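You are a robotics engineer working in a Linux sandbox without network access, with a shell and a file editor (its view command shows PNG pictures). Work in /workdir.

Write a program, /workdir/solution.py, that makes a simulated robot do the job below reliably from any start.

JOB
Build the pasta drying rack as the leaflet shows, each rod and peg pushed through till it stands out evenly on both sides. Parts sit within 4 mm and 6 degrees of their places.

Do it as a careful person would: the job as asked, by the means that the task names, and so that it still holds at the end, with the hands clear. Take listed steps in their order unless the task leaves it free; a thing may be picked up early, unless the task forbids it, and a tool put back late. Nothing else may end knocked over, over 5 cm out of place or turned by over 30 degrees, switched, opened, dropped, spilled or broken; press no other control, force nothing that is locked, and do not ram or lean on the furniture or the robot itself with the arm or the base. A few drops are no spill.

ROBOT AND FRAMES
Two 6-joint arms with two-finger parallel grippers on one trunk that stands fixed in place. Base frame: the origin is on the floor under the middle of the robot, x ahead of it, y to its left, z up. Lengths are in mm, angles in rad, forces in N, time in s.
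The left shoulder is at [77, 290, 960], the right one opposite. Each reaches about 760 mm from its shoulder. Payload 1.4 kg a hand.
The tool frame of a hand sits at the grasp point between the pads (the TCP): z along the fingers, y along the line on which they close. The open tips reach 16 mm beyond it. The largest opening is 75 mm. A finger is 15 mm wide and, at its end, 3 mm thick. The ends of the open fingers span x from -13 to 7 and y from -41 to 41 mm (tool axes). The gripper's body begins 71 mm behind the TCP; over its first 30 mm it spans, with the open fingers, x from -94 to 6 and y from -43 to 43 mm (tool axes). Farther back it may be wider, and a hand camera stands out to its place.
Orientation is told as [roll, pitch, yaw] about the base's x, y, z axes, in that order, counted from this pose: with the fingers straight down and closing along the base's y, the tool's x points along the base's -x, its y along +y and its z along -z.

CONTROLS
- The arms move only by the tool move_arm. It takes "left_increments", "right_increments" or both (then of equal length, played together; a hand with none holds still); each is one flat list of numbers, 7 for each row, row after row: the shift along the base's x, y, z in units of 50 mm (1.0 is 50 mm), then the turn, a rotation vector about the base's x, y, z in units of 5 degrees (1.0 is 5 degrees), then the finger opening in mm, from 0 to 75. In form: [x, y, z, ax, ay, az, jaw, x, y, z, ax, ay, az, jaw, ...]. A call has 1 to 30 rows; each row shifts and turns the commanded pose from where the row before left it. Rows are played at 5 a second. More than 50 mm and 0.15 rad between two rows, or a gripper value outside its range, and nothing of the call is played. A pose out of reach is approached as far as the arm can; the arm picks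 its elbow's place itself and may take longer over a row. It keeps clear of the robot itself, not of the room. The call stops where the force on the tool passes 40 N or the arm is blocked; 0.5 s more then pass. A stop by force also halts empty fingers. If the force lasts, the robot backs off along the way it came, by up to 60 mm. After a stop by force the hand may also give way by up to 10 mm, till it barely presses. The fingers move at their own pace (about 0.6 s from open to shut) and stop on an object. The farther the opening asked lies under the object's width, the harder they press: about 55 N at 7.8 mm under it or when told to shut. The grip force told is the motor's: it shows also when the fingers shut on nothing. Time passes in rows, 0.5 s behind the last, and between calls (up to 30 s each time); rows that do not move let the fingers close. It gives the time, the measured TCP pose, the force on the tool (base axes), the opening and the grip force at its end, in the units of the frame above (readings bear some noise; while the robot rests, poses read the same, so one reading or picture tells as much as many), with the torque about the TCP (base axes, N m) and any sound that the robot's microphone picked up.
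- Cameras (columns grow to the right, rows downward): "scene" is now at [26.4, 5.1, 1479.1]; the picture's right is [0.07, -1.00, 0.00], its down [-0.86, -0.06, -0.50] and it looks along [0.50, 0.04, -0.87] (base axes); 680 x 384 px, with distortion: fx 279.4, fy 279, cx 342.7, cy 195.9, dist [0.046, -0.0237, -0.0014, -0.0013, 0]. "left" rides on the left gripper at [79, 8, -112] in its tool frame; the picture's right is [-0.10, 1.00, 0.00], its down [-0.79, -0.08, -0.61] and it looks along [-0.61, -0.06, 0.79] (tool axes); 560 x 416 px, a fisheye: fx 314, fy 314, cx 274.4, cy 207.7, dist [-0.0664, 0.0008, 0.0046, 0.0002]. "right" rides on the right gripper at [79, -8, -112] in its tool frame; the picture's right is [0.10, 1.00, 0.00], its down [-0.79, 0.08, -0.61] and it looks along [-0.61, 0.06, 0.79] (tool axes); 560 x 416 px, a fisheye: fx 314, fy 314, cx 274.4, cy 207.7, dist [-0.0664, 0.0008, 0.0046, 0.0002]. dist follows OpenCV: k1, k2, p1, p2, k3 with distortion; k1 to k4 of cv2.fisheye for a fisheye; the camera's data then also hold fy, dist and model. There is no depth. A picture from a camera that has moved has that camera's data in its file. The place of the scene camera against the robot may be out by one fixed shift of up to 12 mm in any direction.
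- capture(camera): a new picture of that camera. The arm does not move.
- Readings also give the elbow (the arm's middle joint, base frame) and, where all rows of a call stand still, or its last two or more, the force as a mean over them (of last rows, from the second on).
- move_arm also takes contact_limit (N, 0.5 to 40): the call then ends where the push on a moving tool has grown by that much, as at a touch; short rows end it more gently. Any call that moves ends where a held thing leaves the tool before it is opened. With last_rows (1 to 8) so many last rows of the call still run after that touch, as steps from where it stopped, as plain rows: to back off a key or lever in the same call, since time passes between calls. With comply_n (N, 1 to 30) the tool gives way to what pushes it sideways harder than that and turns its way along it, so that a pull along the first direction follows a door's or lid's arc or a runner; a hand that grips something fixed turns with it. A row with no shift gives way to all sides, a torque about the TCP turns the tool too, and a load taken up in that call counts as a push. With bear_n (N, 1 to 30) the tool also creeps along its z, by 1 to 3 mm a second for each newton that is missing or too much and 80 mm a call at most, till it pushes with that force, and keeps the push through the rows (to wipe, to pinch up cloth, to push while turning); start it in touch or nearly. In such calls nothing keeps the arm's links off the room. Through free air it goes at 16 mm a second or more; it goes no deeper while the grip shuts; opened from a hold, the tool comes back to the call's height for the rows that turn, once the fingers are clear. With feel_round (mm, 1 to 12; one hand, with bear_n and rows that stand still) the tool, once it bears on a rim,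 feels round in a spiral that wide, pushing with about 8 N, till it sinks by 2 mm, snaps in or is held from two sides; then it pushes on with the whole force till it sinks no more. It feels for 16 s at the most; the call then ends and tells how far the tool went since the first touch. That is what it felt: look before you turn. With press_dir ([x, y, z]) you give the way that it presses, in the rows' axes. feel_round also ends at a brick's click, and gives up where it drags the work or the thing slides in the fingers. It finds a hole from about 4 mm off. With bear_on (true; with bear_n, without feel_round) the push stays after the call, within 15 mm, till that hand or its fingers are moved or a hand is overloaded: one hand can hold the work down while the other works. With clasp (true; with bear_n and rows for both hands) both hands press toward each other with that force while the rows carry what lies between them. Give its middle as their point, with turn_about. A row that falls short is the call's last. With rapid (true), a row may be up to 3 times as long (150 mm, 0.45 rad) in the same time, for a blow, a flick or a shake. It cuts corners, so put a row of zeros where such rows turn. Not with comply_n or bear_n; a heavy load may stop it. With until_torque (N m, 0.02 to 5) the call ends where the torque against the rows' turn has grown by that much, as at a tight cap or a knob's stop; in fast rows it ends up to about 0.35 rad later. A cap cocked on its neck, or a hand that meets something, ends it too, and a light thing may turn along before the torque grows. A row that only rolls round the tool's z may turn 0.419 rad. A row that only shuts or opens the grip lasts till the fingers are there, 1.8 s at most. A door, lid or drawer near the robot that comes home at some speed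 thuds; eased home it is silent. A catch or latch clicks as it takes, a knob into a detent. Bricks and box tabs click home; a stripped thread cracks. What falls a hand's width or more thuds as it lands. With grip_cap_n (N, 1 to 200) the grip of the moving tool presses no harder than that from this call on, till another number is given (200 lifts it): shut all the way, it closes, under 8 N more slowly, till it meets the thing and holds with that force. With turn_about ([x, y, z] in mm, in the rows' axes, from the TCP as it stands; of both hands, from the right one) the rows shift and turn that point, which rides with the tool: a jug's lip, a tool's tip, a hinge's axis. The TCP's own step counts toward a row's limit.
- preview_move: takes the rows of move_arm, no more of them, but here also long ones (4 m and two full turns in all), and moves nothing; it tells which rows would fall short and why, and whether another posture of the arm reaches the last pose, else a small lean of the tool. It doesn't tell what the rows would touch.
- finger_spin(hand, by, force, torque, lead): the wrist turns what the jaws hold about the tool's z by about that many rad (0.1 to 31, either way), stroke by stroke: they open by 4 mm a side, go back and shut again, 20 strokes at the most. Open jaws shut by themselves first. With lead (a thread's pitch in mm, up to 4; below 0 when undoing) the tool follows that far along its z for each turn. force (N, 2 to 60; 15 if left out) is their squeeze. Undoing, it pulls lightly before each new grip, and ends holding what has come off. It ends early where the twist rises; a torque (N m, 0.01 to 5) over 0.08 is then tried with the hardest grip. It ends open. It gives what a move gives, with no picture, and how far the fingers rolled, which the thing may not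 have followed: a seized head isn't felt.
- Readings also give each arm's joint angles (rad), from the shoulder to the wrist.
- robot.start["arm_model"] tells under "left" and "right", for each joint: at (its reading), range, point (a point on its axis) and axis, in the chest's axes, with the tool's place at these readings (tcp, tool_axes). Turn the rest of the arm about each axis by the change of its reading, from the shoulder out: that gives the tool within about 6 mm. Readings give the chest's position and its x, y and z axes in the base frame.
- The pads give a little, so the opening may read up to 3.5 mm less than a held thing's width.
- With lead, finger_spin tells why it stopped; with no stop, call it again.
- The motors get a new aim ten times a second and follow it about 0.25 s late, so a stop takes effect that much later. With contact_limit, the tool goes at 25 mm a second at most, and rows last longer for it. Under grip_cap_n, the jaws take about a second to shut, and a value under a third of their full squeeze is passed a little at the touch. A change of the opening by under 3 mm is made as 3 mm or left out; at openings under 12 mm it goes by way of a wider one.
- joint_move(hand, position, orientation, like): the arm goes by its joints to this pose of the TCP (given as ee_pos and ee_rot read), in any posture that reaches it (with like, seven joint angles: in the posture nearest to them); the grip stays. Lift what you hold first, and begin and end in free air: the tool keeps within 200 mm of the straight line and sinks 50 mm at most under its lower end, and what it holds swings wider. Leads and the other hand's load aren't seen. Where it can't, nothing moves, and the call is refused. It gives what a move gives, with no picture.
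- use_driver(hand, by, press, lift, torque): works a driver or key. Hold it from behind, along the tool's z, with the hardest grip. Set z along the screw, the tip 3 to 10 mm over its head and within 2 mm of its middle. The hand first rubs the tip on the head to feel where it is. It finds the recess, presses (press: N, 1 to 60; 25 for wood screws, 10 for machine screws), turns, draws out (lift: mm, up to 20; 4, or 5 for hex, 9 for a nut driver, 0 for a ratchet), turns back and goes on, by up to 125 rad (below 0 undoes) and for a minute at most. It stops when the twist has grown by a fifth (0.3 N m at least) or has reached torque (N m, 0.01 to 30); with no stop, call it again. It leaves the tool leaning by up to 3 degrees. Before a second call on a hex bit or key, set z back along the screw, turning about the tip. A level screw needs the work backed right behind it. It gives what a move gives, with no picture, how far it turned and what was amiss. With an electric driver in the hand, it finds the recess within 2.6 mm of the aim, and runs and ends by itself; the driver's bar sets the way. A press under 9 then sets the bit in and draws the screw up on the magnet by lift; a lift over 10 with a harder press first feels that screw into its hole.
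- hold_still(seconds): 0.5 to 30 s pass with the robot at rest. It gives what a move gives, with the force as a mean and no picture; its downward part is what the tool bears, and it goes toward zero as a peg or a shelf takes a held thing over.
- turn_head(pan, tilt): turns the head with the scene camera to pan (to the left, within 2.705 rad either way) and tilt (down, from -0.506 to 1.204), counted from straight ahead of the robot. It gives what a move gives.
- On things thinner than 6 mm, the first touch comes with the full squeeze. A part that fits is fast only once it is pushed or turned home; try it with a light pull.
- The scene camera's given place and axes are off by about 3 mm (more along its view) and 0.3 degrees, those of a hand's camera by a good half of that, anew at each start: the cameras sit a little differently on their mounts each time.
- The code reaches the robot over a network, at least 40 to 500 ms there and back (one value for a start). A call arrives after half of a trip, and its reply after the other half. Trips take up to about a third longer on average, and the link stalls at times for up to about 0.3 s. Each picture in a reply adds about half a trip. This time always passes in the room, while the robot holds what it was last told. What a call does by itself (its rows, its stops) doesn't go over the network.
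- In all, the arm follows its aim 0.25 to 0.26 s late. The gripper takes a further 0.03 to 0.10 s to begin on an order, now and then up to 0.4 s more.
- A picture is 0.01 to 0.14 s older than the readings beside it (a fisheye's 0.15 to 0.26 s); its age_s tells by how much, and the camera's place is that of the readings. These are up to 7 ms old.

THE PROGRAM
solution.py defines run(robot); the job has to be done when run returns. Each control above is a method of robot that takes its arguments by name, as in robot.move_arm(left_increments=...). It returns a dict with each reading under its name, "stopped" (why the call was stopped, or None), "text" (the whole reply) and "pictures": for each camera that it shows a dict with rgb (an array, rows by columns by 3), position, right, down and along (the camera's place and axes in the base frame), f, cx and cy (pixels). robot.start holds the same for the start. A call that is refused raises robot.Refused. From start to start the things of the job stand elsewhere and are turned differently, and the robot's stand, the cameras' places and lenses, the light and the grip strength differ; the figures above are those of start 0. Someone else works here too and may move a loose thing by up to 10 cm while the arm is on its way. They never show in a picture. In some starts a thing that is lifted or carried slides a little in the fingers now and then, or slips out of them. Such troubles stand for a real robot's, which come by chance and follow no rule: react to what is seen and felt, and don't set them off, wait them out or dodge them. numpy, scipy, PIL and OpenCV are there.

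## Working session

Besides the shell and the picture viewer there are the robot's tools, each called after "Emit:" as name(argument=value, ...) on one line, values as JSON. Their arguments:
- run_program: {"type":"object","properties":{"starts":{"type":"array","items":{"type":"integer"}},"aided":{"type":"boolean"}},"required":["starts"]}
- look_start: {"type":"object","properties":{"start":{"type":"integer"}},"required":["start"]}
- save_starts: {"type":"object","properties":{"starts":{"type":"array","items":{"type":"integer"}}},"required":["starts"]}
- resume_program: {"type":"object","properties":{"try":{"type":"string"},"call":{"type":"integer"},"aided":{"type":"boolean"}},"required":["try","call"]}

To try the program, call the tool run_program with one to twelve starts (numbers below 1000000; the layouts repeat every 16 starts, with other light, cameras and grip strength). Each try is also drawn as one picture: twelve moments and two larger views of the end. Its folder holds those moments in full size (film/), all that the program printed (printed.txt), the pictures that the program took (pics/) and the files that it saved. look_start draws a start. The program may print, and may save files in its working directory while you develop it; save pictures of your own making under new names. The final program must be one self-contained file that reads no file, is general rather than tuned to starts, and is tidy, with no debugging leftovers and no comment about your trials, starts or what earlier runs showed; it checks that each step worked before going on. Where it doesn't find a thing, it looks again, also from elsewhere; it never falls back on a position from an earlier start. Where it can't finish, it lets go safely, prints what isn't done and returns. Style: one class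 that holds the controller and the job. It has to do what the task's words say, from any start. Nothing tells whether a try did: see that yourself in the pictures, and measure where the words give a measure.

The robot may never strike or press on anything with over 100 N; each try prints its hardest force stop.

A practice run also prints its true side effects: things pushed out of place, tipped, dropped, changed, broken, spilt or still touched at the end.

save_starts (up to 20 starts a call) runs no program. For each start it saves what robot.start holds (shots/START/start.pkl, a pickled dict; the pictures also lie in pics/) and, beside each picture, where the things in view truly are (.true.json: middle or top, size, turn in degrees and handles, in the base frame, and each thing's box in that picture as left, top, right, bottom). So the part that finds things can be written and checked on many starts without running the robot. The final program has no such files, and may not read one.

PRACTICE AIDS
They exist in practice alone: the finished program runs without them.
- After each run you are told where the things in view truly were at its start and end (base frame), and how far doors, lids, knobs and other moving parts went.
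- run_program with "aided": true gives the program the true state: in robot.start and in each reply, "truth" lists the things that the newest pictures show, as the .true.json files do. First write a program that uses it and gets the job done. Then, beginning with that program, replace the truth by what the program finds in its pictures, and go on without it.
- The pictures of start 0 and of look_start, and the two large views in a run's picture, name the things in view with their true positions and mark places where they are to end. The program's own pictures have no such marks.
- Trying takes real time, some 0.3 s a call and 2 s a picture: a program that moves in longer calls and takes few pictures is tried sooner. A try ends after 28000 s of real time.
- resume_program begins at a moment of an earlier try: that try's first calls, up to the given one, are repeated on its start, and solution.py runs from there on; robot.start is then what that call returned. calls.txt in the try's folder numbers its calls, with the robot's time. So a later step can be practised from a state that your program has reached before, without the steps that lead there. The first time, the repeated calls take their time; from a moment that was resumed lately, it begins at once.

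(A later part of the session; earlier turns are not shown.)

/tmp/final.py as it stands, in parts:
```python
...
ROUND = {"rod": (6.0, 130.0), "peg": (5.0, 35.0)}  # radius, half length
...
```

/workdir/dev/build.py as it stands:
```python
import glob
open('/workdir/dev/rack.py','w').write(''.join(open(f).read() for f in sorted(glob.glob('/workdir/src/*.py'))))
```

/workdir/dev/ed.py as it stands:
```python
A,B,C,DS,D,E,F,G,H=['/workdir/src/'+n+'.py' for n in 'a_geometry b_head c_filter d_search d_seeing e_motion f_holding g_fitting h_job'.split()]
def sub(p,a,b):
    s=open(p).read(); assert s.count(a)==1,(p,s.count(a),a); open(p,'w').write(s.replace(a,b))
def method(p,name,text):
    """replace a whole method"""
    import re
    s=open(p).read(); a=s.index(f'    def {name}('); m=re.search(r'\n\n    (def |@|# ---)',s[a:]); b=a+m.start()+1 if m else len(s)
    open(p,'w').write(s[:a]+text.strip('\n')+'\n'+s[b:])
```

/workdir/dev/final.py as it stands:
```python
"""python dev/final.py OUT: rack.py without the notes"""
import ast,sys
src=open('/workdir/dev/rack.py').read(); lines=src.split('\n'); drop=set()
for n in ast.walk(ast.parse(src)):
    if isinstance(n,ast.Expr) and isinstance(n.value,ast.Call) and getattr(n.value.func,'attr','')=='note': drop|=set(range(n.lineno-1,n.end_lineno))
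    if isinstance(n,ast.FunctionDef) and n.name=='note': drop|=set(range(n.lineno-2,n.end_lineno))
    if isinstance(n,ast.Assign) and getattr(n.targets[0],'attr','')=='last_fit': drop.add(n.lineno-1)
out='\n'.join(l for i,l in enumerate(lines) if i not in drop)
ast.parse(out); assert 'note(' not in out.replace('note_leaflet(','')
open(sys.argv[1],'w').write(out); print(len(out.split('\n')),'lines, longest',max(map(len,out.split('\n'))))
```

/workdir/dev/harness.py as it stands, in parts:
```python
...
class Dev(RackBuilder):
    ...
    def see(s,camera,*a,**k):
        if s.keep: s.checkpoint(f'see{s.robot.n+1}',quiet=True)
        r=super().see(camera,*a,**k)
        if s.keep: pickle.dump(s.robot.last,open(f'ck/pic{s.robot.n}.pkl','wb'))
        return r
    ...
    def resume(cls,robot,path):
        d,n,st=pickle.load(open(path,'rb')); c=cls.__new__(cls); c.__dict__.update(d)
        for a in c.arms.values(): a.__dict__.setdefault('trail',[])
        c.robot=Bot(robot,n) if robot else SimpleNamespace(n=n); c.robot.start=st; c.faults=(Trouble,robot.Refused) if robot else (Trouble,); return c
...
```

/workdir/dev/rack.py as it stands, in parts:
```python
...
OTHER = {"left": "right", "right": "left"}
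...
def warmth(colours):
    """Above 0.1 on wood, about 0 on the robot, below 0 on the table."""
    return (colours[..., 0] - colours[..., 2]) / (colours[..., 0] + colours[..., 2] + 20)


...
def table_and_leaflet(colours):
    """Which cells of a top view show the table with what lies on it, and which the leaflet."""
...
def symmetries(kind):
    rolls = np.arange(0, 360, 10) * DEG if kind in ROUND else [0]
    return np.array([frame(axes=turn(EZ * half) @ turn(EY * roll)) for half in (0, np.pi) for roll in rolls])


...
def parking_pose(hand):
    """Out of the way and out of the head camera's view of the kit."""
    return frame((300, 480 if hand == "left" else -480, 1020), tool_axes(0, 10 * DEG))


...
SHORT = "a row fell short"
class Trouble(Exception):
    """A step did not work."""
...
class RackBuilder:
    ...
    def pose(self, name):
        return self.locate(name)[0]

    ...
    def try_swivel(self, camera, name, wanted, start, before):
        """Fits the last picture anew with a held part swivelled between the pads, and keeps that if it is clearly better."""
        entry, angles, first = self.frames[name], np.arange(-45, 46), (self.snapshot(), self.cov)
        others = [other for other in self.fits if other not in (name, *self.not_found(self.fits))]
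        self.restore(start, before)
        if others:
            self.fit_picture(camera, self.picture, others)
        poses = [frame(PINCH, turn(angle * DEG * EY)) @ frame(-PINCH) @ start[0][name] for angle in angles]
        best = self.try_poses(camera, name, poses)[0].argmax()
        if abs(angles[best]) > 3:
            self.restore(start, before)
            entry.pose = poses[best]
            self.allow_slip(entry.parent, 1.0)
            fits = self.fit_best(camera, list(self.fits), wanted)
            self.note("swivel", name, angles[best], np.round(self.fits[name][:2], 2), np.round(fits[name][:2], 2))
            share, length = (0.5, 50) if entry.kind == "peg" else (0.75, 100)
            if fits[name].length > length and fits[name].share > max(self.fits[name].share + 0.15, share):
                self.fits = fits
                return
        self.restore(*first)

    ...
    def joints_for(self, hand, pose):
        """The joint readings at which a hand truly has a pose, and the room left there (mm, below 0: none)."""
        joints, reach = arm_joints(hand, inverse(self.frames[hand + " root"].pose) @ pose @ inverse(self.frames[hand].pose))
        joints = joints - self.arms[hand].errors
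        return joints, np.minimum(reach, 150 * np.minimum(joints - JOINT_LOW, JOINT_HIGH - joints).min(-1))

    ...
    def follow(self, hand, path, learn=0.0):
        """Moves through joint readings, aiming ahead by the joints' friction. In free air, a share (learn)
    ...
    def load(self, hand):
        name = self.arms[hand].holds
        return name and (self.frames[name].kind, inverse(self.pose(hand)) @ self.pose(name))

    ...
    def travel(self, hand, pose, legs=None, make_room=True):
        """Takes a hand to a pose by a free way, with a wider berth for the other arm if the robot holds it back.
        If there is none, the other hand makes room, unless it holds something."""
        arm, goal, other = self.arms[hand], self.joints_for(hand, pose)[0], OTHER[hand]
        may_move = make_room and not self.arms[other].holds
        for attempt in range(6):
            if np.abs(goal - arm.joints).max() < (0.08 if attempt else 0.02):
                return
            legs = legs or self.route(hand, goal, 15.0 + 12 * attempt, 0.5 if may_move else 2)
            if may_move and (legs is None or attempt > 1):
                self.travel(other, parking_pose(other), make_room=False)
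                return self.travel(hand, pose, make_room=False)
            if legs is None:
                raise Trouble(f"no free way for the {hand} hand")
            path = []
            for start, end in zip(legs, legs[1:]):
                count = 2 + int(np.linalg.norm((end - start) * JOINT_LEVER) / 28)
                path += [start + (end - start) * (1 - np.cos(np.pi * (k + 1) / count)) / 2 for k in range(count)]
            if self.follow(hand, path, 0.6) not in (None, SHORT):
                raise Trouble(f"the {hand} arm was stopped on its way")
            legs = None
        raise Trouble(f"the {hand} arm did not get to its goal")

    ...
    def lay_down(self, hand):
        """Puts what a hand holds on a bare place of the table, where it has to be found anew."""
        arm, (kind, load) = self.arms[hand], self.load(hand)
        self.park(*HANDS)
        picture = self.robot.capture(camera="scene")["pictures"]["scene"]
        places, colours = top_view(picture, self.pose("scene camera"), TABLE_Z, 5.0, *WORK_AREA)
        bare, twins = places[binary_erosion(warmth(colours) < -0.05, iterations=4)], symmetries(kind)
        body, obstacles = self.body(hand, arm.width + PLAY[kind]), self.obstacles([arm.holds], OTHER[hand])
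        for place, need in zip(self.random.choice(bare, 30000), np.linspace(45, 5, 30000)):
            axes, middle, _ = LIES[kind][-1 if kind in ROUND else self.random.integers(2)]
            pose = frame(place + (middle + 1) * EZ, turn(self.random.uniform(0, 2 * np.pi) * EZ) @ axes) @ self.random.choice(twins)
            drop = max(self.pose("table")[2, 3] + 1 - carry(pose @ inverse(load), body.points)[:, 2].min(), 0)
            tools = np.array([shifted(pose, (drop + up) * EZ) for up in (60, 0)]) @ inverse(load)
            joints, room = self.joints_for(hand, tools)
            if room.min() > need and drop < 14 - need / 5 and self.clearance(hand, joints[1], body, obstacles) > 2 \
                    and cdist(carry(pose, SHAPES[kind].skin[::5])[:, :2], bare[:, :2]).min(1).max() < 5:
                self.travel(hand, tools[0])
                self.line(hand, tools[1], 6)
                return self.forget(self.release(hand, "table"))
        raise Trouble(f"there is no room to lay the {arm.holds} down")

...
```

View /workdir/runs/058_start306/film.png

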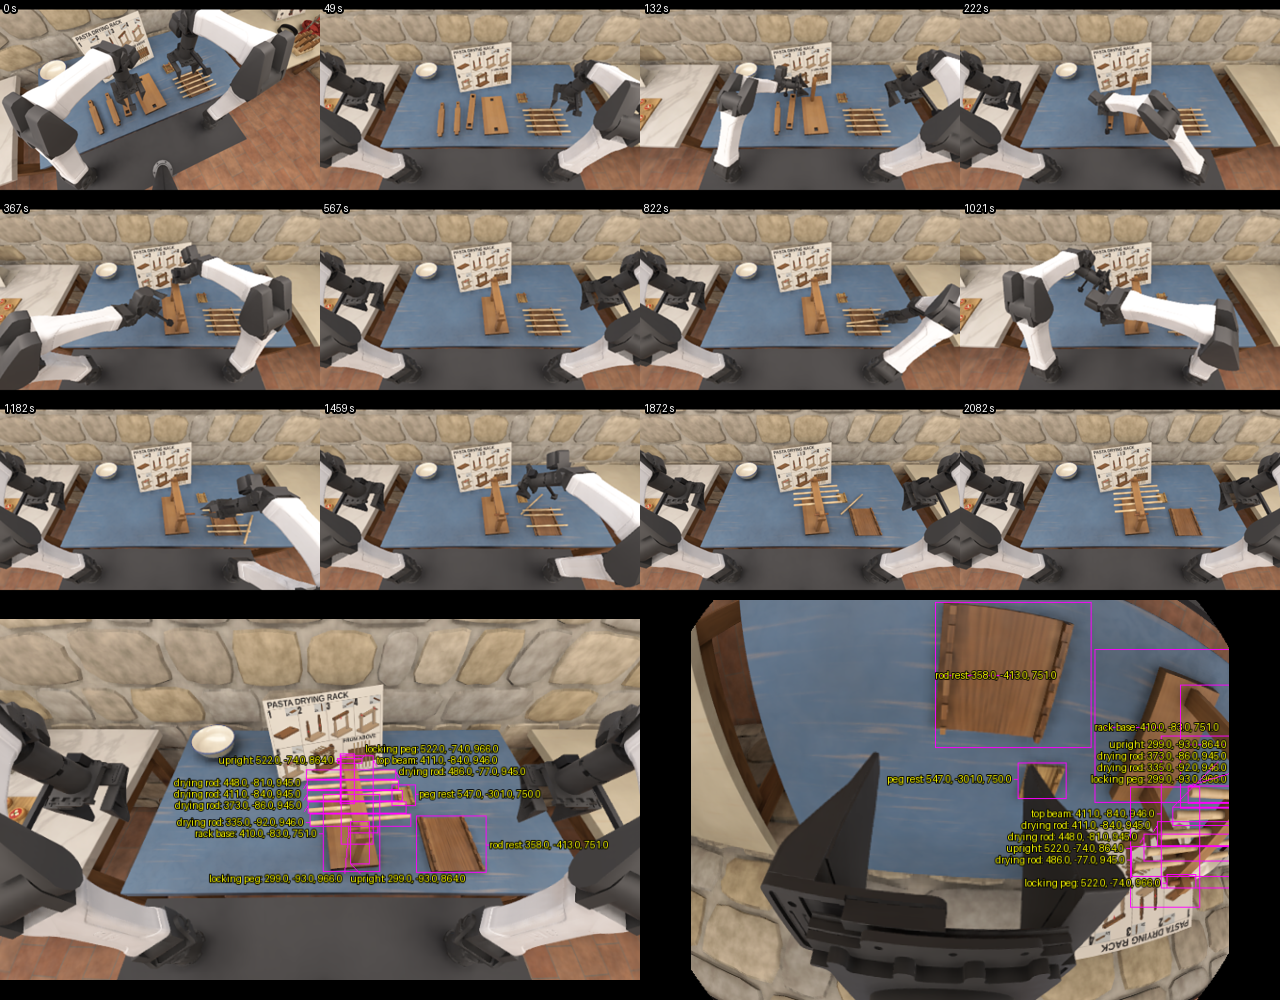

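```bash
cd /workdir; cp -r src src_058; cd dev; export OMP_NUM_THREADS=1 OPENBLAS_NUM_THREADS=1
python - <<'EOF'
from ed import *
sub(D,'share, length = (0.5, 50) if entry.kind == "peg"','share, length = (0.5, 80) if entry.kind == "peg"')
sub(F,'''        bare, twins = places[binary_erosion(warmth(colours) < -0.05, iterations=4)], symmetries(kind)
''','''        inner = binary_erosion(table_and_leaflet(colours)[0], iterations=12)
        bare, twins = places[inner & binary_erosion(warmth(colours) < -0.05, iterations=4)], symmetries(kind)
''')
sub(F,'"""Puts what a hand holds on a bare place of the table, where it has to be found anew."""','"""Puts what a hand holds on a bare place well within the table\'s edges, where it has to be found anew."""')
sub(E,'''            if self.follow(hand, path, 0.6) not in (None, SHORT):
                raise Trouble(f"the {hand} arm was stopped on its way")
''','''            stopped = self.follow(hand, path, 0.6)
            if stopped not in (None, SHORT):
                raise Trouble(f"the {hand} arm was stopped on its way ({stopped})")
''')
EOF
python build.py; ls ../runs/059_start312/pics | head -8; cat ../runs/059_start312/pics/$(ls ../runs/059_start312/pics | grep scene.json | sed -n 2p) | head -c 900; cat util.py | head -60
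```

```text
000_left.json
000_left.png
000_right.json
000_right.png
000_scene.json
000_scene.png
002_scene.json
002_scene.png
{"position": [30.2, 0.1, 1482.8], "right": [0.0005, -1.0, 0.0], "down": [-0.8408, -0.0004, -0.5414], "along": [0.5414, 0.0003, -0.8408], "f": 285.6, "cx": 342.7, "cy": 195.9, "fy": 285.2, "dist": [0.046, -0.0237, -0.0014, -0.0013, 0], "model": "radial", "age_s": 0.091}from rack import *
import pickle, json, glob, time
np.set_printoptions(suppress=True, precision=2, linewidth=200)
KIND={'rack base':'base','top beam':'beam','upright':'upright','locking peg':'peg','drying rod':'rod'}
def seed_truth(c,things,s=1.0):
    n={}
    for t in things:
        k=KIND.get(t['name'])
        if not k: continue
        n[k]=n.get(k,-1)+1; name=k if k in('base','beam') else f'{k} {n[k]}'
        y=t['yaw']*DEG; sp=(s,s,.1,.03,.03,.5*s)
        if k=='upright': R=turn(EZ*y)@np.array([[0,0,1.],[1,0,0],[0,1,0]]); sp=(s,.1,s,.03,.5*s,.03)
        else:
            y=(y+np.pi/2+np.pi/2)%np.pi-np.pi/2; R=turn(EZ*y)
        if k in ROUND: sp=(s,s,.5,.1,0,.5*s)
        c.add_frame(name,'table',frame(np.array(t['centre'])-(0,0,740),R),sp,k)
def true_things(i):
    T={}
    for cam in ['scene','left','right']:
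        for t in json.load(open(f'/workdir/shots/{i}/pics/000_{cam}.true.json'))['things']: T[(t['name'],tuple(t['centre']))]=t
    return list(T.values())
def overlay(c,cam,pic,z=1,fit=None):
    im=cv2.resize(np.ascontiguousarray(pic['rgb']),None,fx=z,fy=z,interpolation=cv2.INTER_CUBIC)
    e,good,miss=fit or c.last_fit
    for p,g in zip(e.pixels,good):
        u,v=((p+.5)*z-.5).round().astype(int); im[v,u]=(0,255,0) if g else (255,0,0)
        if not g or z>1: im[v:v+2,u:u+2]=im[v,u]
    return im if cam=='scene' else np.ascontiguousarray(im[::-1,::-1])
def mosaic(ims,cols=3,path='/workdir/pics/m.png',scale=1):
    h=max(i.shape[0] for i in ims); w=max(i.shape[1] for i in ims); rows=-(-len(ims)//cols)
    M=np.zeros((rows*h,cols*w,3),'u1')
    for k,i in enumerate(ims): M[k//cols*h:k//cols*h+i.shape[0],k%cols*w:k%cols*w+i.shape[1]]=i
    if scale!=1: M=cv2.resize(M,None,fx=scale,fy=scale,interpolation=cv2.INTER_AREA)
    cv2.imwrite(path,M[:,:,::-1])
def fmt(res): return ' '.join(f"{n.replace(' ','')[:1]+n.replace(' ','')[-1]}:{s:.2f}/{l:.0f}" for n,(s,l) in res.items() if l>20)
```

```bash
cd /workdir/dev; export OMP_NUM_THREADS=1 OPENBLAS_NUM_THREADS=1; nproc
cat > t74.py <<'EOF'
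"""lay_down offline: does it find a place, how fast"""
from harness import *
import sys,re,rack
from PIL import Image
os.chdir('/tmp')
for run in sys.argv[1:]:
    d=f'/workdir/runs/{run}'
    pic=json.load(open(f'{d}/pics/002_scene.json')); pic={k:(np.array(v) if isinstance(v,list) else v) for k,v in pic.items()}; pic['rgb']=np.array(Image.open(f'{d}/pics/002_scene.png').convert('RGB'))
    cks=sorted(glob.glob(f'{d}/ck/see*.pkl'),key=lambda p:int(re.findall(r'see(\d+)',p)[0]))
    seen=set(); out=[]
    for p in cks:
        c=Dev.resume(None,p)
        for h,a in c.arms.items():
            if a.holds and (a.holds,h) not in seen and not c.arms[OTHER[h]].holds and a.holds not in ('rod 2','rod 3','rod 4'):
                seen.add((a.holds,h)); name=a.holds; res=[]
                for new in (0,1):
                    c=Dev.resume(None,p); c.robot.capture=lambda camera:{'pictures':{'scene':pic}}
                    o=OTHER[h]; c.arms[o].joints=c.joints_for(o,parking_pose(o))[0]
                    c.park=lambda *a:None; c.travel=lambda *a:None; got=[]
                    c.line=lambda hand,pose,step:got.append(pose@c.load(hand)[1]); c.release=lambda *a:None; c.forget=lambda n:None
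                    keep=rack.table_and_leaflet
                    if not new: rack.table_and_leaflet=lambda col:(np.pad(np.ones(np.array(col.shape[:2]),bool),0),None)
                    t=time.time()
                    try: c.lay_down(h); res.append('%4.0f,%4.0f %.1fs'%(*got[0][:2,3],time.time()-t))
                    except Trouble: res.append('NONE %.1fs'%(time.time()-t))
                    rack.table_and_leaflet=keep
                out.append(f'{name} {h[0]}: '+' | '.join(res))
    print(run+'\n  '+'\n  '.join(out),flush=True)
EOF
for r in 059_start312 059_start313 059_start306 059_start315; do python t74.py $r > /tmp/t74_$r.txt 2>&1 & done; wait; cat /tmp/t74_*.txt
```

```text
1
059_start306
  upright 0 l: NONE 29.9s | NONE 16.8s
  upright 1 l: NONE 19.7s | NONE 17.8s
  beam r: NONE 30.2s | NONE 19.0s
  peg 0 r:  280,-610 0.2s |  550,-215 0.1s
  peg 1 r:  525,-205 0.2s |  440,-215 0.0s
  peg 1 l:  250,  75 0.2s |  265,  50 4.1s
  rod 1 r:  230, -35 5.5s |  685,-315 6.6s
  rod 0 r:  245,-165 1.4s |  705,-335 7.1s
059_start312
  upright 1 l:  485, 375 0.3s |  475, 475 0.1s
  upright 1 r:  340, -90 18.1s |  365,-155 22.2s
  upright 0 l:  600, 365 0.1s |  615, 355 0.1s
  upright 0 r:  355,-155 3.8s | NONE 17.8s
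  beam r:  355,  40 4.6s |  390, 220 18.6s
  peg 0 r:  340,-245 0.2s |  570,-255 0.1s
  peg 1 r:  365,-645 0.3s |  370, -75 0.3s
  rod 0 r:  360,-120 5.3s |  360,-145 14.6s
  rod 1 r:  355, -95 11.1s |  370,-125 8.3s
059_start313
  upright 1 l:  485, 405 0.2s |  600, 480 0.6s
  upright 1 r:  380,-175 7.6s | NONE 24.4s
  upright 0 l:  545, 480 2.0s |  530, 500 0.1s
  upright 0 r:  385,-320 6.0s |  540,-580 16.6s
  beam l:  540, 465 0.4s |  675, 490 0.1s
  beam r:  505,-595 16.9s | NONE 19.4s
  peg 0 r:  375,-310 0.1s |  425,-580 0.8s
  peg 1 r:  395,-630 0.3s |  460,-550 0.2s
  rod 0 r:  365,-170 1.3s |  685,-455 10.7s
  rod 1 r:  385, 125 3.6s |  510,-570 6.3s
059_start315
  upright 0 l:  420, 520 0.2s |  525, 520 0.2s
  upright 0 r:  490,-455 0.6s |  465,-390 9.3s
  upright 1 l:  405, 350 0.4s |  400, 440 0.5s
  upright 1 r:  495,-440 2.2s |  480,-425 16.2s
  beam l:  395, 465 0.2s |  420, 440 0.1s
  peg 0 r:  375,-440 0.1s |  565,-415 0.2s
  peg 1 r:  545,-330 0.2s |  575,-250 0.2s
  rod 0 r:  600,-460 1.4s |  495,-380 1.6s
  rod 1 r:  600,-470 1.0s |  480,-500 0.1s
```

```bash
cd /workdir/dev; export OMP_NUM_THREADS=1 OPENBLAS_NUM_THREADS=1
python - <<'EOF'
from ed import *
sub(F,'''inner = binary_erosion(table_and_leaflet(colours)[0], iterations=12)''','''inner = binary_erosion(table_and_leaflet(colours)[0], iterations=10 if kind in ROUND else 1)''')
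sub(F,'"""Puts what a hand holds on a bare place well within the table\'s edges, where it has to be found anew."""','"""Puts what a hand holds on a bare place, far from the table\'s edges if it can roll. It has to be found anew."""')
EOF
python build.py; python t74.py 059_start313 059_start312; python final.py /tmp/f.py; diff /tmp/f.py final_058.py; python -m pyflakes /tmp/f.py 2>&1 | head
```

```text
059_start313
  upright 1 l:  580, 475 0.3s |  580, 475 0.3s
  upright 1 r:  380,-215 3.7s |  380,-215 3.7s
  upright 0 l:  540, 500 0.2s |  540, 500 0.2s
  upright 0 r:  380,-265 5.7s |  380,-265 4.3s
  beam l:  510, 470 0.1s |  510, 470 0.1s
  beam r:  515,-560 7.9s |  515,-560 6.6s
  peg 0 r:  375,-190 0.1s |  470,-590 0.1s
  peg 1 r:  420,-575 0.1s |  435,-640 0.1s
  rod 0 r:  390,-125 0.8s |  525,-595 1.9s
  rod 1 r:  390, 100 1.6s |  525,-195 1.8s
059_start312
  upright 1 l:  510, 455 0.1s |  510, 455 0.1s
  upright 1 r:  370,-120 0.1s |  370,-120 0.1s
  upright 0 l:  550, 365 0.1s |  550, 365 0.1s
  upright 0 r: NONE 7.4s | NONE 6.7s
  beam r:  455,-625 0.2s |  455,-625 0.2s
  peg 0 r:  400,-605 0.0s |  470,-640 0.1s
  peg 1 r:  405,-225 0.0s |  360,  90 0.2s
  rod 0 r:  345,-125 1.7s |  360,-100 5.9s
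  rod 1 r:  340,-255 2.2s | NONE 5.6s
2003 lines, longest 137
1102c1102
<             share, length = (0.5, 80) if entry.kind == "peg" else (0.75, 100)
---
>             share, length = (0.5, 50) if entry.kind == "peg" else (0.75, 100)
1379,1381c1379,1380
<             stopped = self.follow(hand, path, 0.6)
<             if stopped not in (None, SHORT):
<                 raise Trouble(f"the {hand} arm was stopped on its way ({stopped})")
---
>             if self.follow(hand, path, 0.6) not in (None, SHORT):
>                 raise Trouble(f"the {hand} arm was stopped on its way")
1565c1564
<         """Puts what a hand holds on a bare place, far from the table's edges if it can roll. It has to be found anew."""
---
>         """Puts what a hand holds on a bare place of the table, where it has to be found anew."""
1570,1571c1569
<         inner = binary_erosion(table_and_leaflet(colours)[0], iterations=10 if kind in ROUND else 1)
<         bare, twins = places[inner & binary_erosion(warmth(colours) < -0.05, iterations=4)], symmetries(kind)
---
>         bare, twins = places[binary_erosion(warmth(colours) < -0.05, iterations=4)], symmetries(kind)
python3.13: No module named pyflakes
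```

```bash
cd /workdir/dev; python final.py /workdir/dev/final_060.py; cp final_060.py /workdir/solution.py; cd /workdir; python -c "import ast;ast.parse(open('solution.py').read())"; grep -n "open(\|pickle\|json\|truth\|note(" solution.py; cat dev/chk2.py
```

```text
2003 lines, longest 137
"""lines: start | base x y yaw | beam | up | up | peg | peg | 5 rods (x y yaw each)"""
import sys,numpy as np
for l in sys.stdin:
    if not l.strip(): continue
    f=l.split('|'); v=[np.array(x.split(),float) for x in f[1:]]; b=v[0]; a=np.radians(b[2]); R=np.array([[np.cos(a),np.sin(a)],[-np.sin(a),np.cos(a)]])
    out=[]
    for k,p in enumerate(v[1:]):
        q=R@(p[:2]-b[:2]); places=[0] if k==0 else [-112,112] if k<5 else [-76,-38,0,38,76]
        along=min(q[1]-np.array(places),key=abs); out.append((np.hypot(along,q[0]),abs((p[2]-b[2]+90)%180-90)))
    out=np.array(out); print(f[0],'worst mm: frame %.1f pegs %.1f rods %.1f; worst deg %.0f'%(out[:3,0].max(),out[3:5,0].max(),out[5:,0].max(),out[:,1].max()))
```

Emit:
run_program(starts=[320,321,322,323,324,325,326,327,328,329,330,331])

```text
start 320: the program ran to its end; ended at 1377 s after 662 calls; force stops 0; side effects: none; picture: runs/060_start320/film.png
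truly, at the start (base frame, mm): rack base middle [559.0, 46.0, 751.0], turned -95.0 degrees; top beam middle [587.0, 208.0, 754.0], turned -92.0 degrees; upright middle [537.0, 305.0, 751.0], turned 6.0 degrees; locking peg middle [613.0, -128.0, 761.0], turned -89.0 degrees; upright middle [534.0, 408.0, 751.0], turned 20.0 degrees; locking peg middle [653.0, -128.0, 761.0], turned -89.0 degrees; drying rod middle [356.0, -257.0, 762.0], turned -93.0 degrees; drying rod middle [394.0, -259.0, 762.0], turned -93.0 degrees; drying rod middle [432.0, -261.0, 762.0], turned -93.0 degrees; drying rod middle [470.0, -263.0, 762.0], turned -93.0 degrees; drying rod middle [508.0, -265.0, 762.0], turned -93.0 degrees; rod rest middle [432.0, -261.0, 751.0], turned -93.0 degrees; peg rest middle [633.0, -128.0, 750.0], turned -89.0 degrees
truly, at the end (base frame, mm): rack base middle [554.0, 59.0, 751.0], turned -100.0 degrees; top beam middle [554.0, 59.0, 946.0], turned -100.0 degrees; upright middle [664.0, 40.0, 864.0], turned -100.0 degrees; locking peg middle [664.0, 41.0, 966.0], turned -100.0 degrees; upright middle [444.0, 79.0, 864.0], turned -100.0 degrees; locking peg middle [444.0, 77.0, 966.0], turned -100.0 degrees; drying rod middle [629.0, 47.0, 945.0], turned -99.0 degrees; drying rod middle [592.0, 54.0, 945.0], turned -99.0 degrees; drying rod middle [555.0, 59.0, 945.0], turned -100.0 degrees; drying rod middle [517.0, 66.0, 945.0], turned -100.0 degrees; drying rod middle [479.0, 72.0, 945.0], turned -100.0 degrees; rod rest middle [432.0, -261.0, 751.0], turned -93.0 degrees
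Trouble: the upright 0 cannot be seen in the expected place.
Trouble: the rod 3 sticks at the rim.
The rack is built.

start 321: the program ran to its end; ended at 1468 s after 604 calls; force stops 0; side effects: none; picture: runs/060_start321/film.png
truly, at the start (base frame, mm): rack base middle [517.0, -121.0, 751.0], turned -104.0 degrees; top beam middle [450.0, 41.0, 754.0], turned 92.0 degrees; upright middle [502.0, 140.0, 751.0], turned 10.0 degrees; locking peg middle [619.0, -314.0, 761.0], turned -89.0 degrees; upright middle [507.0, 271.0, 751.0], turned -16.0 degrees; locking peg middle [659.0, -313.0, 761.0], turned -89.0 degrees; drying rod middle [334.0, -431.0, 762.0], turned -80.0 degrees; drying rod middle [372.0, -424.0, 762.0], turned -80.0 degrees; drying rod middle [409.0, -417.0, 762.0], turned -80.0 degrees; drying rod middle [447.0, -411.0, 762.0], turned -80.0 degrees; drying rod middle [484.0, -404.0, 762.0], turned -80.0 degrees; rod rest middle [409.0, -417.0, 751.0], turned -80.0 degrees
truly, at the end (base frame, mm): rack base middle [517.0, -121.0, 751.0], turned -104.0 degrees; top beam middle [517.0, -121.0, 946.0], turned 76.0 degrees; upright middle [626.0, -148.0, 864.0], turned -104.0 degrees; locking peg middle [626.0, -147.0, 966.0], turned -103.0 degrees; upright middle [408.0, -94.0, 864.0], turned -104.0 degrees; locking peg middle [409.0, -93.0, 966.0], turned -103.0 degrees; drying rod middle [591.0, -140.0, 945.0], turned -104.0 degrees; drying rod middle [554.0, -128.0, 945.0], turned -104.0 degrees; drying rod middle [517.0, -120.0, 945.0], turned 76.0 degrees; drying rod middle [481.0, -112.0, 945.0], turned 76.0 degrees; drying rod middle [443.0, -103.0, 945.0], turned 76.0 degrees; rod rest middle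 [409.0, -417.0, 751.0], turned -80.0 degrees
The rack is built.

start 322: the program ran to its end; ended at 1371 s after 605 calls; force stops 0; side effects: none; picture: runs/060_start322/film.png
truly, at the start (base frame, mm): rack base middle [409.0, -81.0, 751.0], turned 94.0 degrees; top beam middle [435.0, 73.0, 754.0], turned -93.0 degrees; upright middle [387.0, 165.0, 751.0], turned 6.0 degrees; locking peg middle [527.0, -302.0, 761.0], turned -86.0 degrees; upright middle [376.0, 271.0, 751.0], turned 8.0 degrees; locking peg middle [567.0, -300.0, 761.0], turned -86.0 degrees; drying rod middle [282.0, -412.0, 762.0], turned -89.0 degrees; drying rod middle [320.0, -411.0, 762.0], turned -89.0 degrees; drying rod middle [358.0, -411.0, 762.0], turned -89.0 degrees; drying rod middle [396.0, -410.0, 762.0], turned -89.0 degrees; drying rod middle [434.0, -409.0, 762.0], turned -89.0 degrees; rod rest middle [358.0, -411.0, 751.0], turned -89.0 degrees; peg rest middle [547.0, -301.0, 750.0], turned -86.0 degrees
truly, at the end (base frame, mm): rack base middle [409.0, -81.0, 751.0], turned 94.0 degrees; top beam middle [409.0, -81.0, 946.0], turned -86.0 degrees; upright middle [297.0, -89.0, 864.0], turned -86.0 degrees; locking peg middle [521.0, -71.0, 966.0], turned -86.0 degrees; upright middle [521.0, -73.0, 864.0], turned -86.0 degrees; locking peg middle [297.0, -89.0, 966.0], turned -86.0 degrees; drying rod middle [485.0, -76.0, 945.0], turned -86.0 degrees; drying rod middle [447.0, -79.0, 945.0], turned -86.0 degrees; drying rod middle [410.0, -82.0, 945.0], turned -86.0 degrees; drying rod middle [372.0, -85.0, 945.0], turned -86.0 degrees; drying rod middle [334.0, -87.0, 945.0], turned -86.0 degrees; rod rest middle [358.0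, -411.0, 751.0], turned -89.0 degrees; peg rest middle [544.0, -301.0, 750.0], turned -87.0 degrees
The rack is built.

start 323: the program ran to its end; ended at 1297 s after 595 calls; force stops 0; side effects: none; picture: runs/060_start323/film.png
truly, at the start (base frame, mm): rack base middle [421.0, 91.0, 751.0], turned -113.0 degrees; top beam middle [381.0, 265.0, 754.0], turned -91.0 degrees; upright middle [466.0, 364.0, 751.0], turned 3.0 degrees; locking peg middle [533.0, -134.0, 761.0], turned -93.0 degrees; upright middle [455.0, 431.0, 751.0], turned 4.0 degrees; locking peg middle [573.0, -137.0, 761.0], turned -93.0 degrees; drying rod middle [279.0, -211.0, 762.0], turned -99.0 degrees; drying rod middle [316.0, -217.0, 762.0], turned -99.0 degrees; drying rod middle [354.0, -223.0, 762.0], turned -99.0 degrees; drying rod middle [391.0, -229.0, 762.0], turned -99.0 degrees; drying rod middle [429.0, -236.0, 762.0], turned -99.0 degrees; rod rest middle [354.0, -223.0, 751.0], turned -99.0 degrees; peg rest middle [553.0, -135.0, 750.0], turned -93.0 degrees; leaflet middle [771.0, 193.0, 873.0], turned -81.0 degrees
truly, at the end (base frame, mm): rack base middle [421.0, 91.0, 751.0], turned -113.0 degrees; top beam middle [422.0, 91.0, 946.0], turned -113.0 degrees; upright middle [318.0, 134.0, 864.0], turned -113.0 degrees; locking peg middle [525.0, 48.0, 966.0], turned -112.0 degrees; upright middle [525.0, 48.0, 864.0], turned -113.0 degrees; locking peg middle [318.0, 135.0, 966.0], turned -113.0 degrees; drying rod middle [492.0, 63.0, 945.0], turned -113.0 degrees; drying rod middle [458.0, 77.0, 945.0], turned -113.0 degrees; drying rod middle [387.0, 107.0, 945.0], turned -113.0 degrees; drying rod middle [422.0, 91.0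, 945.0], turned -113.0 degrees; drying rod middle [352.0, 120.0, 946.0], turned -113.0 degrees; rod rest middle [353.0, -223.0, 751.0], turned -100.0 degrees
Trouble: the upright 1 cannot be seen in the expected place.
Trouble: the rod 2 slipped out of the fingers.
Trouble: the rod 0 slipped out of the fingers.
The rack is built.

start 324: the program ran to its end; ended at 1495 s after 697 calls; force stops 0; side effects: none; picture: runs/060_start324/film.png
truly, at the start (base frame, mm): rack base middle [479.0, 59.0, 751.0], turned -78.0 degrees; top beam middle [591.0, 211.0, 754.0], turned -96.0 degrees; upright middle [563.0, 310.0, 751.0], turned -4.0 degrees; locking peg middle [638.0, -107.0, 761.0], turned -87.0 degrees; upright middle [455.0, 428.0, 751.0], turned -1.0 degrees; locking peg middle [678.0, -105.0, 761.0], turned -87.0 degrees; drying rod middle [387.0, -254.0, 762.0], turned -98.0 degrees; drying rod middle [424.0, -259.0, 762.0], turned -98.0 degrees; drying rod middle [462.0, -265.0, 762.0], turned -98.0 degrees; drying rod middle [499.0, -270.0, 762.0], turned -98.0 degrees; drying rod middle [537.0, -275.0, 762.0], turned -98.0 degrees; rod rest middle [462.0, -265.0, 751.0], turned -98.0 degrees
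truly, at the end (base frame, mm): rack base middle [484.0, 51.0, 751.0], turned -88.0 degrees; top beam middle [484.0, 51.0, 946.0], turned -88.0 degrees; upright middle [596.0, 55.0, 864.0], turned -88.0 degrees; locking peg middle [595.0, 56.0, 966.0], turned -88.0 degrees; upright middle [372.0, 47.0, 864.0], turned -88.0 degrees; locking peg middle [372.0, 48.0, 966.0], turned -88.0 degrees; drying rod middle [559.0, 56.0, 945.0], turned -88.0 degrees; drying rod middle [522.0, 51.0, 945.0], turned -87.0 degrees; drying rod middle [484.0, 52.0, 945.0], turned -87.0 degrees; drying rod middle [446.0, 50.0, 945.0], turned -87.0 degrees; drying rod middle [408.0, 49.0, 945.0], turned -88.0 degrees; rod rest middle [459.0, -263.0, 751.0], turned -99.0 degrees
Trouble: the upright 1 slipped out of the fingers.
Trouble: no free way for the right hand.
Trouble: the rod 3 sticks at the rim.
The rack is built.

start 325: the program ran to its end; ended at 1076 s after 540 calls; force stops 0; side effects: none; picture: runs/060_start325/film.png
truly, at the start (base frame, mm): rack base middle [450.0, -25.0, 751.0], turned -70.0 degrees; top beam middle [357.0, 165.0, 754.0], turned -94.0 degrees; upright middle [381.0, 241.0, 751.0], turned 2.0 degrees; locking peg middle [545.0, -218.0, 761.0], turned -96.0 degrees; upright middle [400.0, 306.0, 751.0], turned 4.0 degrees; locking peg middle [585.0, -222.0, 761.0], turned -96.0 degrees; drying rod middle [301.0, -338.0, 762.0], turned -90.0 degrees; drying rod middle [339.0, -338.0, 762.0], turned -90.0 degrees; drying rod middle [377.0, -338.0, 762.0], turned -90.0 degrees; drying rod middle [415.0, -338.0, 762.0], turned -90.0 degrees; drying rod middle [453.0, -337.0, 762.0], turned -90.0 degrees; rod rest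 middle [377.0, -338.0, 751.0], turned -90.0 degrees; peg rest middle [565.0, -220.0, 750.0], turned -96.0 degrees; leaflet middle [744.0, 51.0, 873.0], turned -85.0 degrees
truly, at the end (base frame, mm): rack base middle [451.0, -26.0, 751.0], turned -71.0 degrees; top beam middle [451.0, -26.0, 946.0], turned -71.0 degrees; upright middle [556.0, 11.0, 864.0], turned -71.0 degrees; locking peg middle [556.0, 11.0, 966.0], turned -70.0 degrees; upright middle [345.0, -64.0, 864.0], turned -71.0 degrees; locking peg middle [345.0, -62.0, 966.0], turned -70.0 degrees; drying rod middle [522.0, 0.0, 945.0], turned -71.0 degrees; drying rod middle [487.0, -14.0, 945.0], turned -71.0 degrees; drying rod middle [450.0, -26.0, 945.0], turned -71.0 degrees; drying rod middle [415.0, -39.0, 945.0], turned -71.0 degrees; drying rod middle [378.0, -51.0, 945.0], turned -71.0 degrees; rod rest middle [376.0, -338.0, 751.0], turned -90.0 degrees
The rack is built.

start 326: the program ran to its end; ended at 1561 s after 669 calls; force stops 0; side effects: none; picture: runs/060_start326/film.png
truly, at the start (base frame, mm): rack base middle [557.0, -41.0, 751.0], turned 104.0 degrees; top beam middle [509.0, 122.0, 754.0], turned -81.0 degrees; upright middle [528.0, 214.0, 751.0], turned 5.0 degrees; locking peg middle [639.0, -253.0, 761.0], turned -97.0 degrees; upright middle [544.0, 313.0, 751.0], turned -11.0 degrees; locking peg middle [678.0, -257.0, 761.0], turned -97.0 degrees; drying rod middle [416.0, -336.0, 762.0], turned -92.0 degrees; drying rod middle [454.0, -337.0, 762.0], turned -92.0 degrees; drying rod middle [492.0, -339.0, 762.0], turned -92.0 degrees; drying rod middle [529.0, -340.0, 762.0], turned -92.0 degrees; drying rod middle [567.0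, -341.0, 762.0], turned -92.0 degrees; rod rest middle [492.0, -339.0, 751.0], turned -92.0 degrees
truly, at the end (base frame, mm): rack base middle [557.0, -41.0, 751.0], turned 104.0 degrees; top beam middle [557.0, -40.0, 946.0], turned 104.0 degrees; upright middle [666.0, -14.0, 864.0], turned -76.0 degrees; locking peg middle [666.0, -16.0, 966.0], turned -76.0 degrees; upright middle [448.0, -68.0, 864.0], turned -76.0 degrees; locking peg middle [449.0, -67.0, 966.0], turned -76.0 degrees; drying rod middle [630.0, -23.0, 945.0], turned -76.0 degrees; drying rod middle [593.0, -32.0, 945.0], turned -76.0 degrees; drying rod middle [557.0, -41.0, 945.0], turned -76.0 degrees; drying rod middle [520.0, -50.0, 945.0], turned -76.0 degrees; drying rod middle [483.0, -58.0, 946.0], turned -76.0 degrees; rod rest middle [492.0, -339.0, 751.0], turned -92.0 degrees
Trouble: the beam cannot be seen in the expected place.
Trouble: the peg 0 cannot be taken.
Trouble: the peg 0 cannot be taken.
Trouble: the peg 0 cannot be taken.
The rack is built.

start 327: the program ran to its end; ended at 1337 s after 657 calls; force stops 0; side effects: none; picture: runs/060_start327/film.png
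truly, at the start (base frame, mm): rack base middle [507.0, -36.0, 751.0], turned 77.0 degrees; top beam middle [448.0, 150.0, 754.0], turned -98.0 degrees; upright middle [388.0, 225.0, 751.0], turned 2.0 degrees; locking peg middle [603.0, -208.0, 761.0], turned -127.0 degrees; upright middle [448.0, 381.0, 751.0], turned 36.0 degrees; locking peg middle [635.0, -233.0, 761.0], turned -127.0 degrees; drying rod middle [329.0, -322.0, 762.0], turned -77.0 degrees; drying rod middle [366.0, -314.0, 762.0], turned -77.0 degrees; drying rod middle [403.0, -305.0, 762.0], turned -77.0 degrees; drying rod middle [440.0, -297.0, 762.0], turned -77.0 degrees; drying rod middle [477.0, -288.0, 762.0], turned -77.0 degrees; rod rest middle [403.0, -305.0, 751.0], turned -77.0 degrees; peg rest middle [619.0, -221.0, 750.0], turned -127.0 degrees
truly, at the end (base frame, mm): rack base middle [507.0, -36.0, 751.0], turned 77.0 degrees; top beam middle [508.0, -37.0, 946.0], turned -103.0 degrees; upright middle [398.0, -11.0, 864.0], turned -103.0 degrees; locking peg middle [617.0, -62.0, 966.0], turned -103.0 degrees; upright middle [617.0, -61.0, 864.0], turned -103.0 degrees; locking peg middle [398.0, -11.0, 966.0], turned -102.0 degrees; drying rod middle [582.0, -52.0, 945.0], turned -103.0 degrees; drying rod middle [544.0, -45.0, 945.0], turned -103.0 degrees; drying rod middle [507.0, -36.0, 945.0], turned -103.0 degrees; drying rod middle [470.0, -29.0, 945.0], turned 77.0 degrees; drying rod middle [434.0, -20.0, 945.0], turned -103.0 degrees; rod rest middle [403.0, -305.0, 751.0], turned -77.0 degrees
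Trouble: the upright 0 cannot be seen in the expected place.
The rack is built.

start 328: the program ran to its end; ended at 1197 s after 581 calls; force stops 0; side effects: none; picture: runs/060_start328/film.png
truly, at the start (base frame, mm): rack base middle [546.0, -106.0, 751.0], turned -98.0 degrees; top beam middle [532.0, 42.0, 754.0], turned -89.0 degrees; upright middle [591.0, 138.0, 751.0], turned -8.0 degrees; locking peg middle [660.0, -319.0, 761.0], turned -90.0 degrees; upright middle [566.0, 251.0, 751.0], turned -12.0 degrees; locking peg middle [700.0, -319.0, 761.0], turned -90.0 degrees; drying rod middle [373.0, -391.0, 762.0], turned -100.0 degrees; drying rod middle [410.0, -398.0, 762.0], turned -100.0 degrees; drying rod middle [448.0, -404.0, 762.0], turned -100.0 degrees; drying rod middle [485.0, -411.0, 762.0], turned -100.0 degrees; drying rod middle [522.0, -418.0, 762.0], turned -100.0 degrees; rod rest middle [448.0, -404.0, 751.0], turned -100.0 degrees; peg rest middle [680.0, -319.0, 750.0], turned -90.0 degrees
truly, at the end (base frame, mm): rack base middle [546.0, -106.0, 751.0], turned -98.0 degrees; top beam middle [547.0, -105.0, 946.0], turned -98.0 degrees; upright middle [436.0, -89.0, 864.0], turned -98.0 degrees; locking peg middle [658.0, -121.0, 966.0], turned -98.0 degrees; upright middle [657.0, -122.0, 864.0], turned -98.0 degrees; locking peg middle [435.0, -90.0, 966.0], turned -98.0 degrees; drying rod middle [621.0, -115.0, 945.0], turned -98.0 degrees; drying rod middle [584.0, -111.0, 945.0], turned -98.0 degrees; drying rod middle [546.0, -104.0, 945.0], turned -98.0 degrees; drying rod middle [509.0, -99.0, 945.0], turned -98.0 degrees; drying rod middle [471.0, -95.0, 945.0], turned -98.0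 degrees; rod rest middle [448.0, -404.0, 751.0], turned -100.0 degrees
The rack is built.

start 329: the program ran to its end; ended at 1469 s after 639 calls; force stops 0; side effects: none; picture: runs/060_start329/film.png
truly, at the start (base frame, mm): rack base middle [560.0, -60.0, 751.0], turned 85.0 degrees; top beam middle [577.0, 130.0, 754.0], turned -97.0 degrees; upright middle [558.0, 218.0, 751.0], turned 1.0 degrees; locking peg middle [702.0, -270.0, 761.0], turned -88.0 degrees; upright middle [536.0, 325.0, 751.0], turned 15.0 degrees; locking peg middle [742.0, -268.0, 761.0], turned -88.0 degrees; drying rod middle [436.0, -357.0, 762.0], turned -90.0 degrees; drying rod middle [474.0, -357.0, 762.0], turned -90.0 degrees; drying rod middle [512.0, -357.0, 762.0], turned -90.0 degrees; drying rod middle [550.0, -357.0, 762.0], turned -90.0 degrees; drying rod middle [588.0, -358.0, 762.0], turned -90.0 degrees; rod rest middle [512.0, -357.0, 751.0], turned -90.0 degrees
truly, at the end (base frame, mm): rack base middle [560.0, -60.0, 751.0], turned 85.0 degrees; top beam middle [560.0, -60.0, 946.0], turned -95.0 degrees; upright middle [448.0, -51.0, 864.0], turned -95.0 degrees; locking peg middle [672.0, -69.0, 966.0], turned -94.0 degrees; upright middle [671.0, -69.0, 864.0], turned -95.0 degrees; locking peg middle [448.0, -51.0, 966.0], turned 85.0 degrees; drying rod middle [636.0, -66.0, 945.0], turned -95.0 degrees; drying rod middle [597.0, -64.0, 945.0], turned -95.0 degrees; drying rod middle [559.0, -61.0, 945.0], turned -95.0 degrees; drying rod middle [523.0, -57.0, 945.0], turned -95.0 degrees; drying rod middle [484.0, -53.0, 946.0], turned -95.0 degrees; rod rest middle [510.0, -357.0, 751.0], turned -90.0 degrees
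Trouble: the rod 2 cannot be seen in the expected place.
The rack is built.

start 330: the program ran to its end; ended at 1380 s after 639 calls; force stops 0; side effects: none; picture: runs/060_start330/film.png
truly, at the start (base frame, mm): rack base middle [550.0, -123.0, 751.0], turned 86.0 degrees; top beam middle [542.0, 11.0, 754.0], turned -86.0 degrees; upright middle [513.0, 102.0, 751.0], turned 14.0 degrees; locking peg middle [622.0, -337.0, 761.0], turned -94.0 degrees; upright middle [562.0, 245.0, 751.0], turned -7.0 degrees; locking peg middle [662.0, -340.0, 761.0], turned -94.0 degrees; drying rod middle [401.0, -367.0, 762.0], turned -90.0 degrees; drying rod middle [439.0, -367.0, 762.0], turned -90.0 degrees; drying rod middle [477.0, -367.0, 762.0], turned -90.0 degrees; drying rod middle [515.0, -366.0, 762.0], turned -90.0 degrees; drying rod middle [553.0, -366.0, 762.0], turned -90.0 degrees; rod rest middle [477.0, -367.0, 751.0], turned -90.0 degrees; peg rest middle [642.0, -339.0, 750.0], turned -94.0 degrees
truly, at the end (base frame, mm): rack base middle [551.0, -123.0, 751.0], turned 86.0 degrees; top beam middle [551.0, -123.0, 946.0], turned -94.0 degrees; upright middle [662.0, -131.0, 864.0], turned -94.0 degrees; locking peg middle [663.0, -133.0, 966.0], turned -94.0 degrees; upright middle [439.0, -115.0, 864.0], turned -94.0 degrees; locking peg middle [439.0, -114.0, 966.0], turned -94.0 degrees; drying rod middle [626.0, -128.0, 945.0], turned -94.0 degrees; drying rod middle [588.0, -127.0, 945.0], turned -94.0 degrees; drying rod middle [551.0, -122.0, 945.0], turned -94.0 degrees; drying rod middle [513.0, -121.0, 945.0], turned -94.0 degrees; drying rod middle [475.0, -118.0, 945.0], turned -94.0 degrees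; rod rest middle [478.0, -367.0, 751.0], turned -89.0 degrees
The rack is built.

start 331: the program ran to its end; ended at 1453 s after 670 calls; force stops 0; side effects: none; picture: runs/060_start331/film.png
truly, at the start (base frame, mm): rack base middle [518.0, 61.0, 751.0], turned -86.0 degrees; top beam middle [554.0, 258.0, 754.0], turned -91.0 degrees; upright middle [565.0, 324.0, 751.0], turned 1.0 degrees; locking peg middle [610.0, -112.0, 761.0], turned -89.0 degrees; upright middle [642.0, 428.0, 751.0], turned 24.0 degrees; locking peg middle [650.0, -112.0, 761.0], turned -89.0 degrees; drying rod middle [357.0, -168.0, 762.0], turned -94.0 degrees; drying rod middle [395.0, -171.0, 762.0], turned -94.0 degrees; drying rod middle [433.0, -173.0, 762.0], turned -94.0 degrees; drying rod middle [471.0, -176.0, 762.0], turned -94.0 degrees; drying rod middle [509.0, -179.0, 762.0], turned -94.0 degrees; rod rest middle [433.0, -173.0, 751.0], turned -94.0 degrees
truly, at the end (base frame, mm): rack base middle [518.0, 61.0, 751.0], turned -86.0 degrees; top beam middle [518.0, 61.0, 946.0], turned -86.0 degrees; upright middle [630.0, 68.0, 864.0], turned -86.0 degrees; locking peg middle [630.0, 66.0, 966.0], turned -87.0 degrees; upright middle [406.0, 54.0, 864.0], turned -86.0 degrees; locking peg middle [406.0, 53.0, 966.0], turned -86.0 degrees; drying rod middle [594.0, 65.0, 945.0], turned -87.0 degrees; drying rod middle [556.0, 62.0, 945.0], turned -86.0 degrees; drying rod middle [518.0, 60.0, 945.0], turned -86.0 degrees; drying rod middle [443.0, 57.0, 946.0], turned -86.0 degrees; drying rod middle [481.0, 60.0, 945.0], turned -86.0 degrees; rod rest middle [433.0, -173.0, 751.0], turned -94.0 degrees
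Trouble: the rod 1 slipped out of the fingers.
The rack is built.
```

```bash
cd /workdir/dev; python chk2.py <<'EOF'
320|554 59 -100|554 59 -100|664 40 -100|444 79 -100|664 41 -100|444 77 -100|629 47 -99|592 54 -99|555 59 -100|517 66 -100|479 72 -100
321|517 -121 -104|517 -121 76|626 -148 -104|408 -94 -104|626 -147 -103|409 -93 -103|591 -140 -104|554 -128 -104|517 -120 76|481 -112 76|443 -103 76
322|409 -81 94|409 -81 -86|297 -89 -86|521 -73 -86|521 -71 -86|297 -89 -86|485 -76 -86|447 -79 -86|410 -82 -86|372 -85 -86|334 -87 -86
323|421 91 -113|422 91 -113|318 134 -113|525 48 -113|525 48 -112|318 135 -113|492 63 -113|458 77 -113|387 107 -113|422 91 -113|352 120 -113
324|484 51 -88|484 51 -88|596 55 -88|372 47 -88|595 56 -88|372 48 -88|559 56 -88|522 51 -87|484 52 -87|446 50 -87|408 49 -88
325|451 -26 -71|451 -26 -71|556 11 -71|345 -64 -71|556 11 -70|345 -62 -70|522 0 -71|487 -14 -71|450 -26 -71|415 -39 -71|378 -51 -71
326|557 -41 104|557 -40 104|666 -14 -76|448 -68 -76|666 -16 -76|449 -67 -76|630 -23 -76|593 -32 -76|557 -41 -76|520 -50 -76|483 -58 -76
327|507 -36 77|508 -37 -103|398 -11 -103|617 -61 -103|617 -62 -103|398 -11 -102|582 -52 -103|544 -45 -103|507 -36 -103|470 -29 77|434 -20 -103
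328|546 -106 -98|547 -105 -98|436 -89 -98|657 -122 -98|658 -121 -98|435 -90 -98|621 -115 -98|584 -111 -98|546 -104 -98|509 -99 -98|471 -95 -98
329|560 -60 85|560 -60 -95|448 -51 -95|671 -69 -95|672 -69 -94|448 -51 85|636 -66 -95|597 -64 -95|559 -61 -95|523 -57 -95|484 -53 -95
330|551 -123 86|551 -123 -94|662 -131 -94|439 -115 -94|663 -133 -94|439 -114 -94|626 -128 -94|588 -127 -94|551 -122 -94|513 -121 -94|475 -118 -94
331|518 61 -86|518 61 -86|630 68 -86|406 54 -86|630 66 -87|406 53 -86|594 65 -87|556 62 -86|518 60 -86|443 57 -86|481 60 -86
EOF
cat t73.py
```

```text
320 worst mm: frame 0.6 pegs 1.5 rods 1.7; worst deg 1
321 worst mm: frame 0.3 pegs 1.1 rods 2.2; worst deg 1
322 worst mm: frame 0.3 pegs 2.2 rods 1.6; worst deg 0
323 worst mm: frame 1.2 pegs 1.2 rods 2.2; worst deg 1
324 worst mm: frame 0.1 pegs 1.4 rods 2.5; worst deg 1
325 worst mm: frame 1.5 pegs 1.0 rods 1.5; worst deg 1
326 worst mm: frame 1.0 pegs 2.1 rods 1.4; worst deg 0
327 worst mm: frame 1.4 pegs 1.2 rods 1.5; worst deg 1
328 worst mm: frame 1.7 pegs 1.2 rods 2.0; worst deg 0
329 worst mm: frame 1.0 pegs 0.9 rods 1.4; worst deg 1
330 worst mm: frame 0.8 pegs 2.2 rods 1.6; worst deg 0
331 worst mm: frame 0.9 pegs 2.8 rods 1.9; worst deg 1
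"""scene pictures of a run: t73.py RUN..."""
import sys,glob,cv2,os
from util import mosaic
ims=[]
for d in sys.argv[1:]:
    for f in sorted(glob.glob(f'/workdir/runs/{d}/pics/*_scene.png'))[2:]:
        im=cv2.imread(f)[60:300,140:540,::-1].copy(); cv2.putText(im,d[-3:]+':'+os.path.basename(f)[:3],(5,20),0,0.6,(255,255,0),2); ims.append(im)
print(len(ims)); mosaic(ims,4)
```

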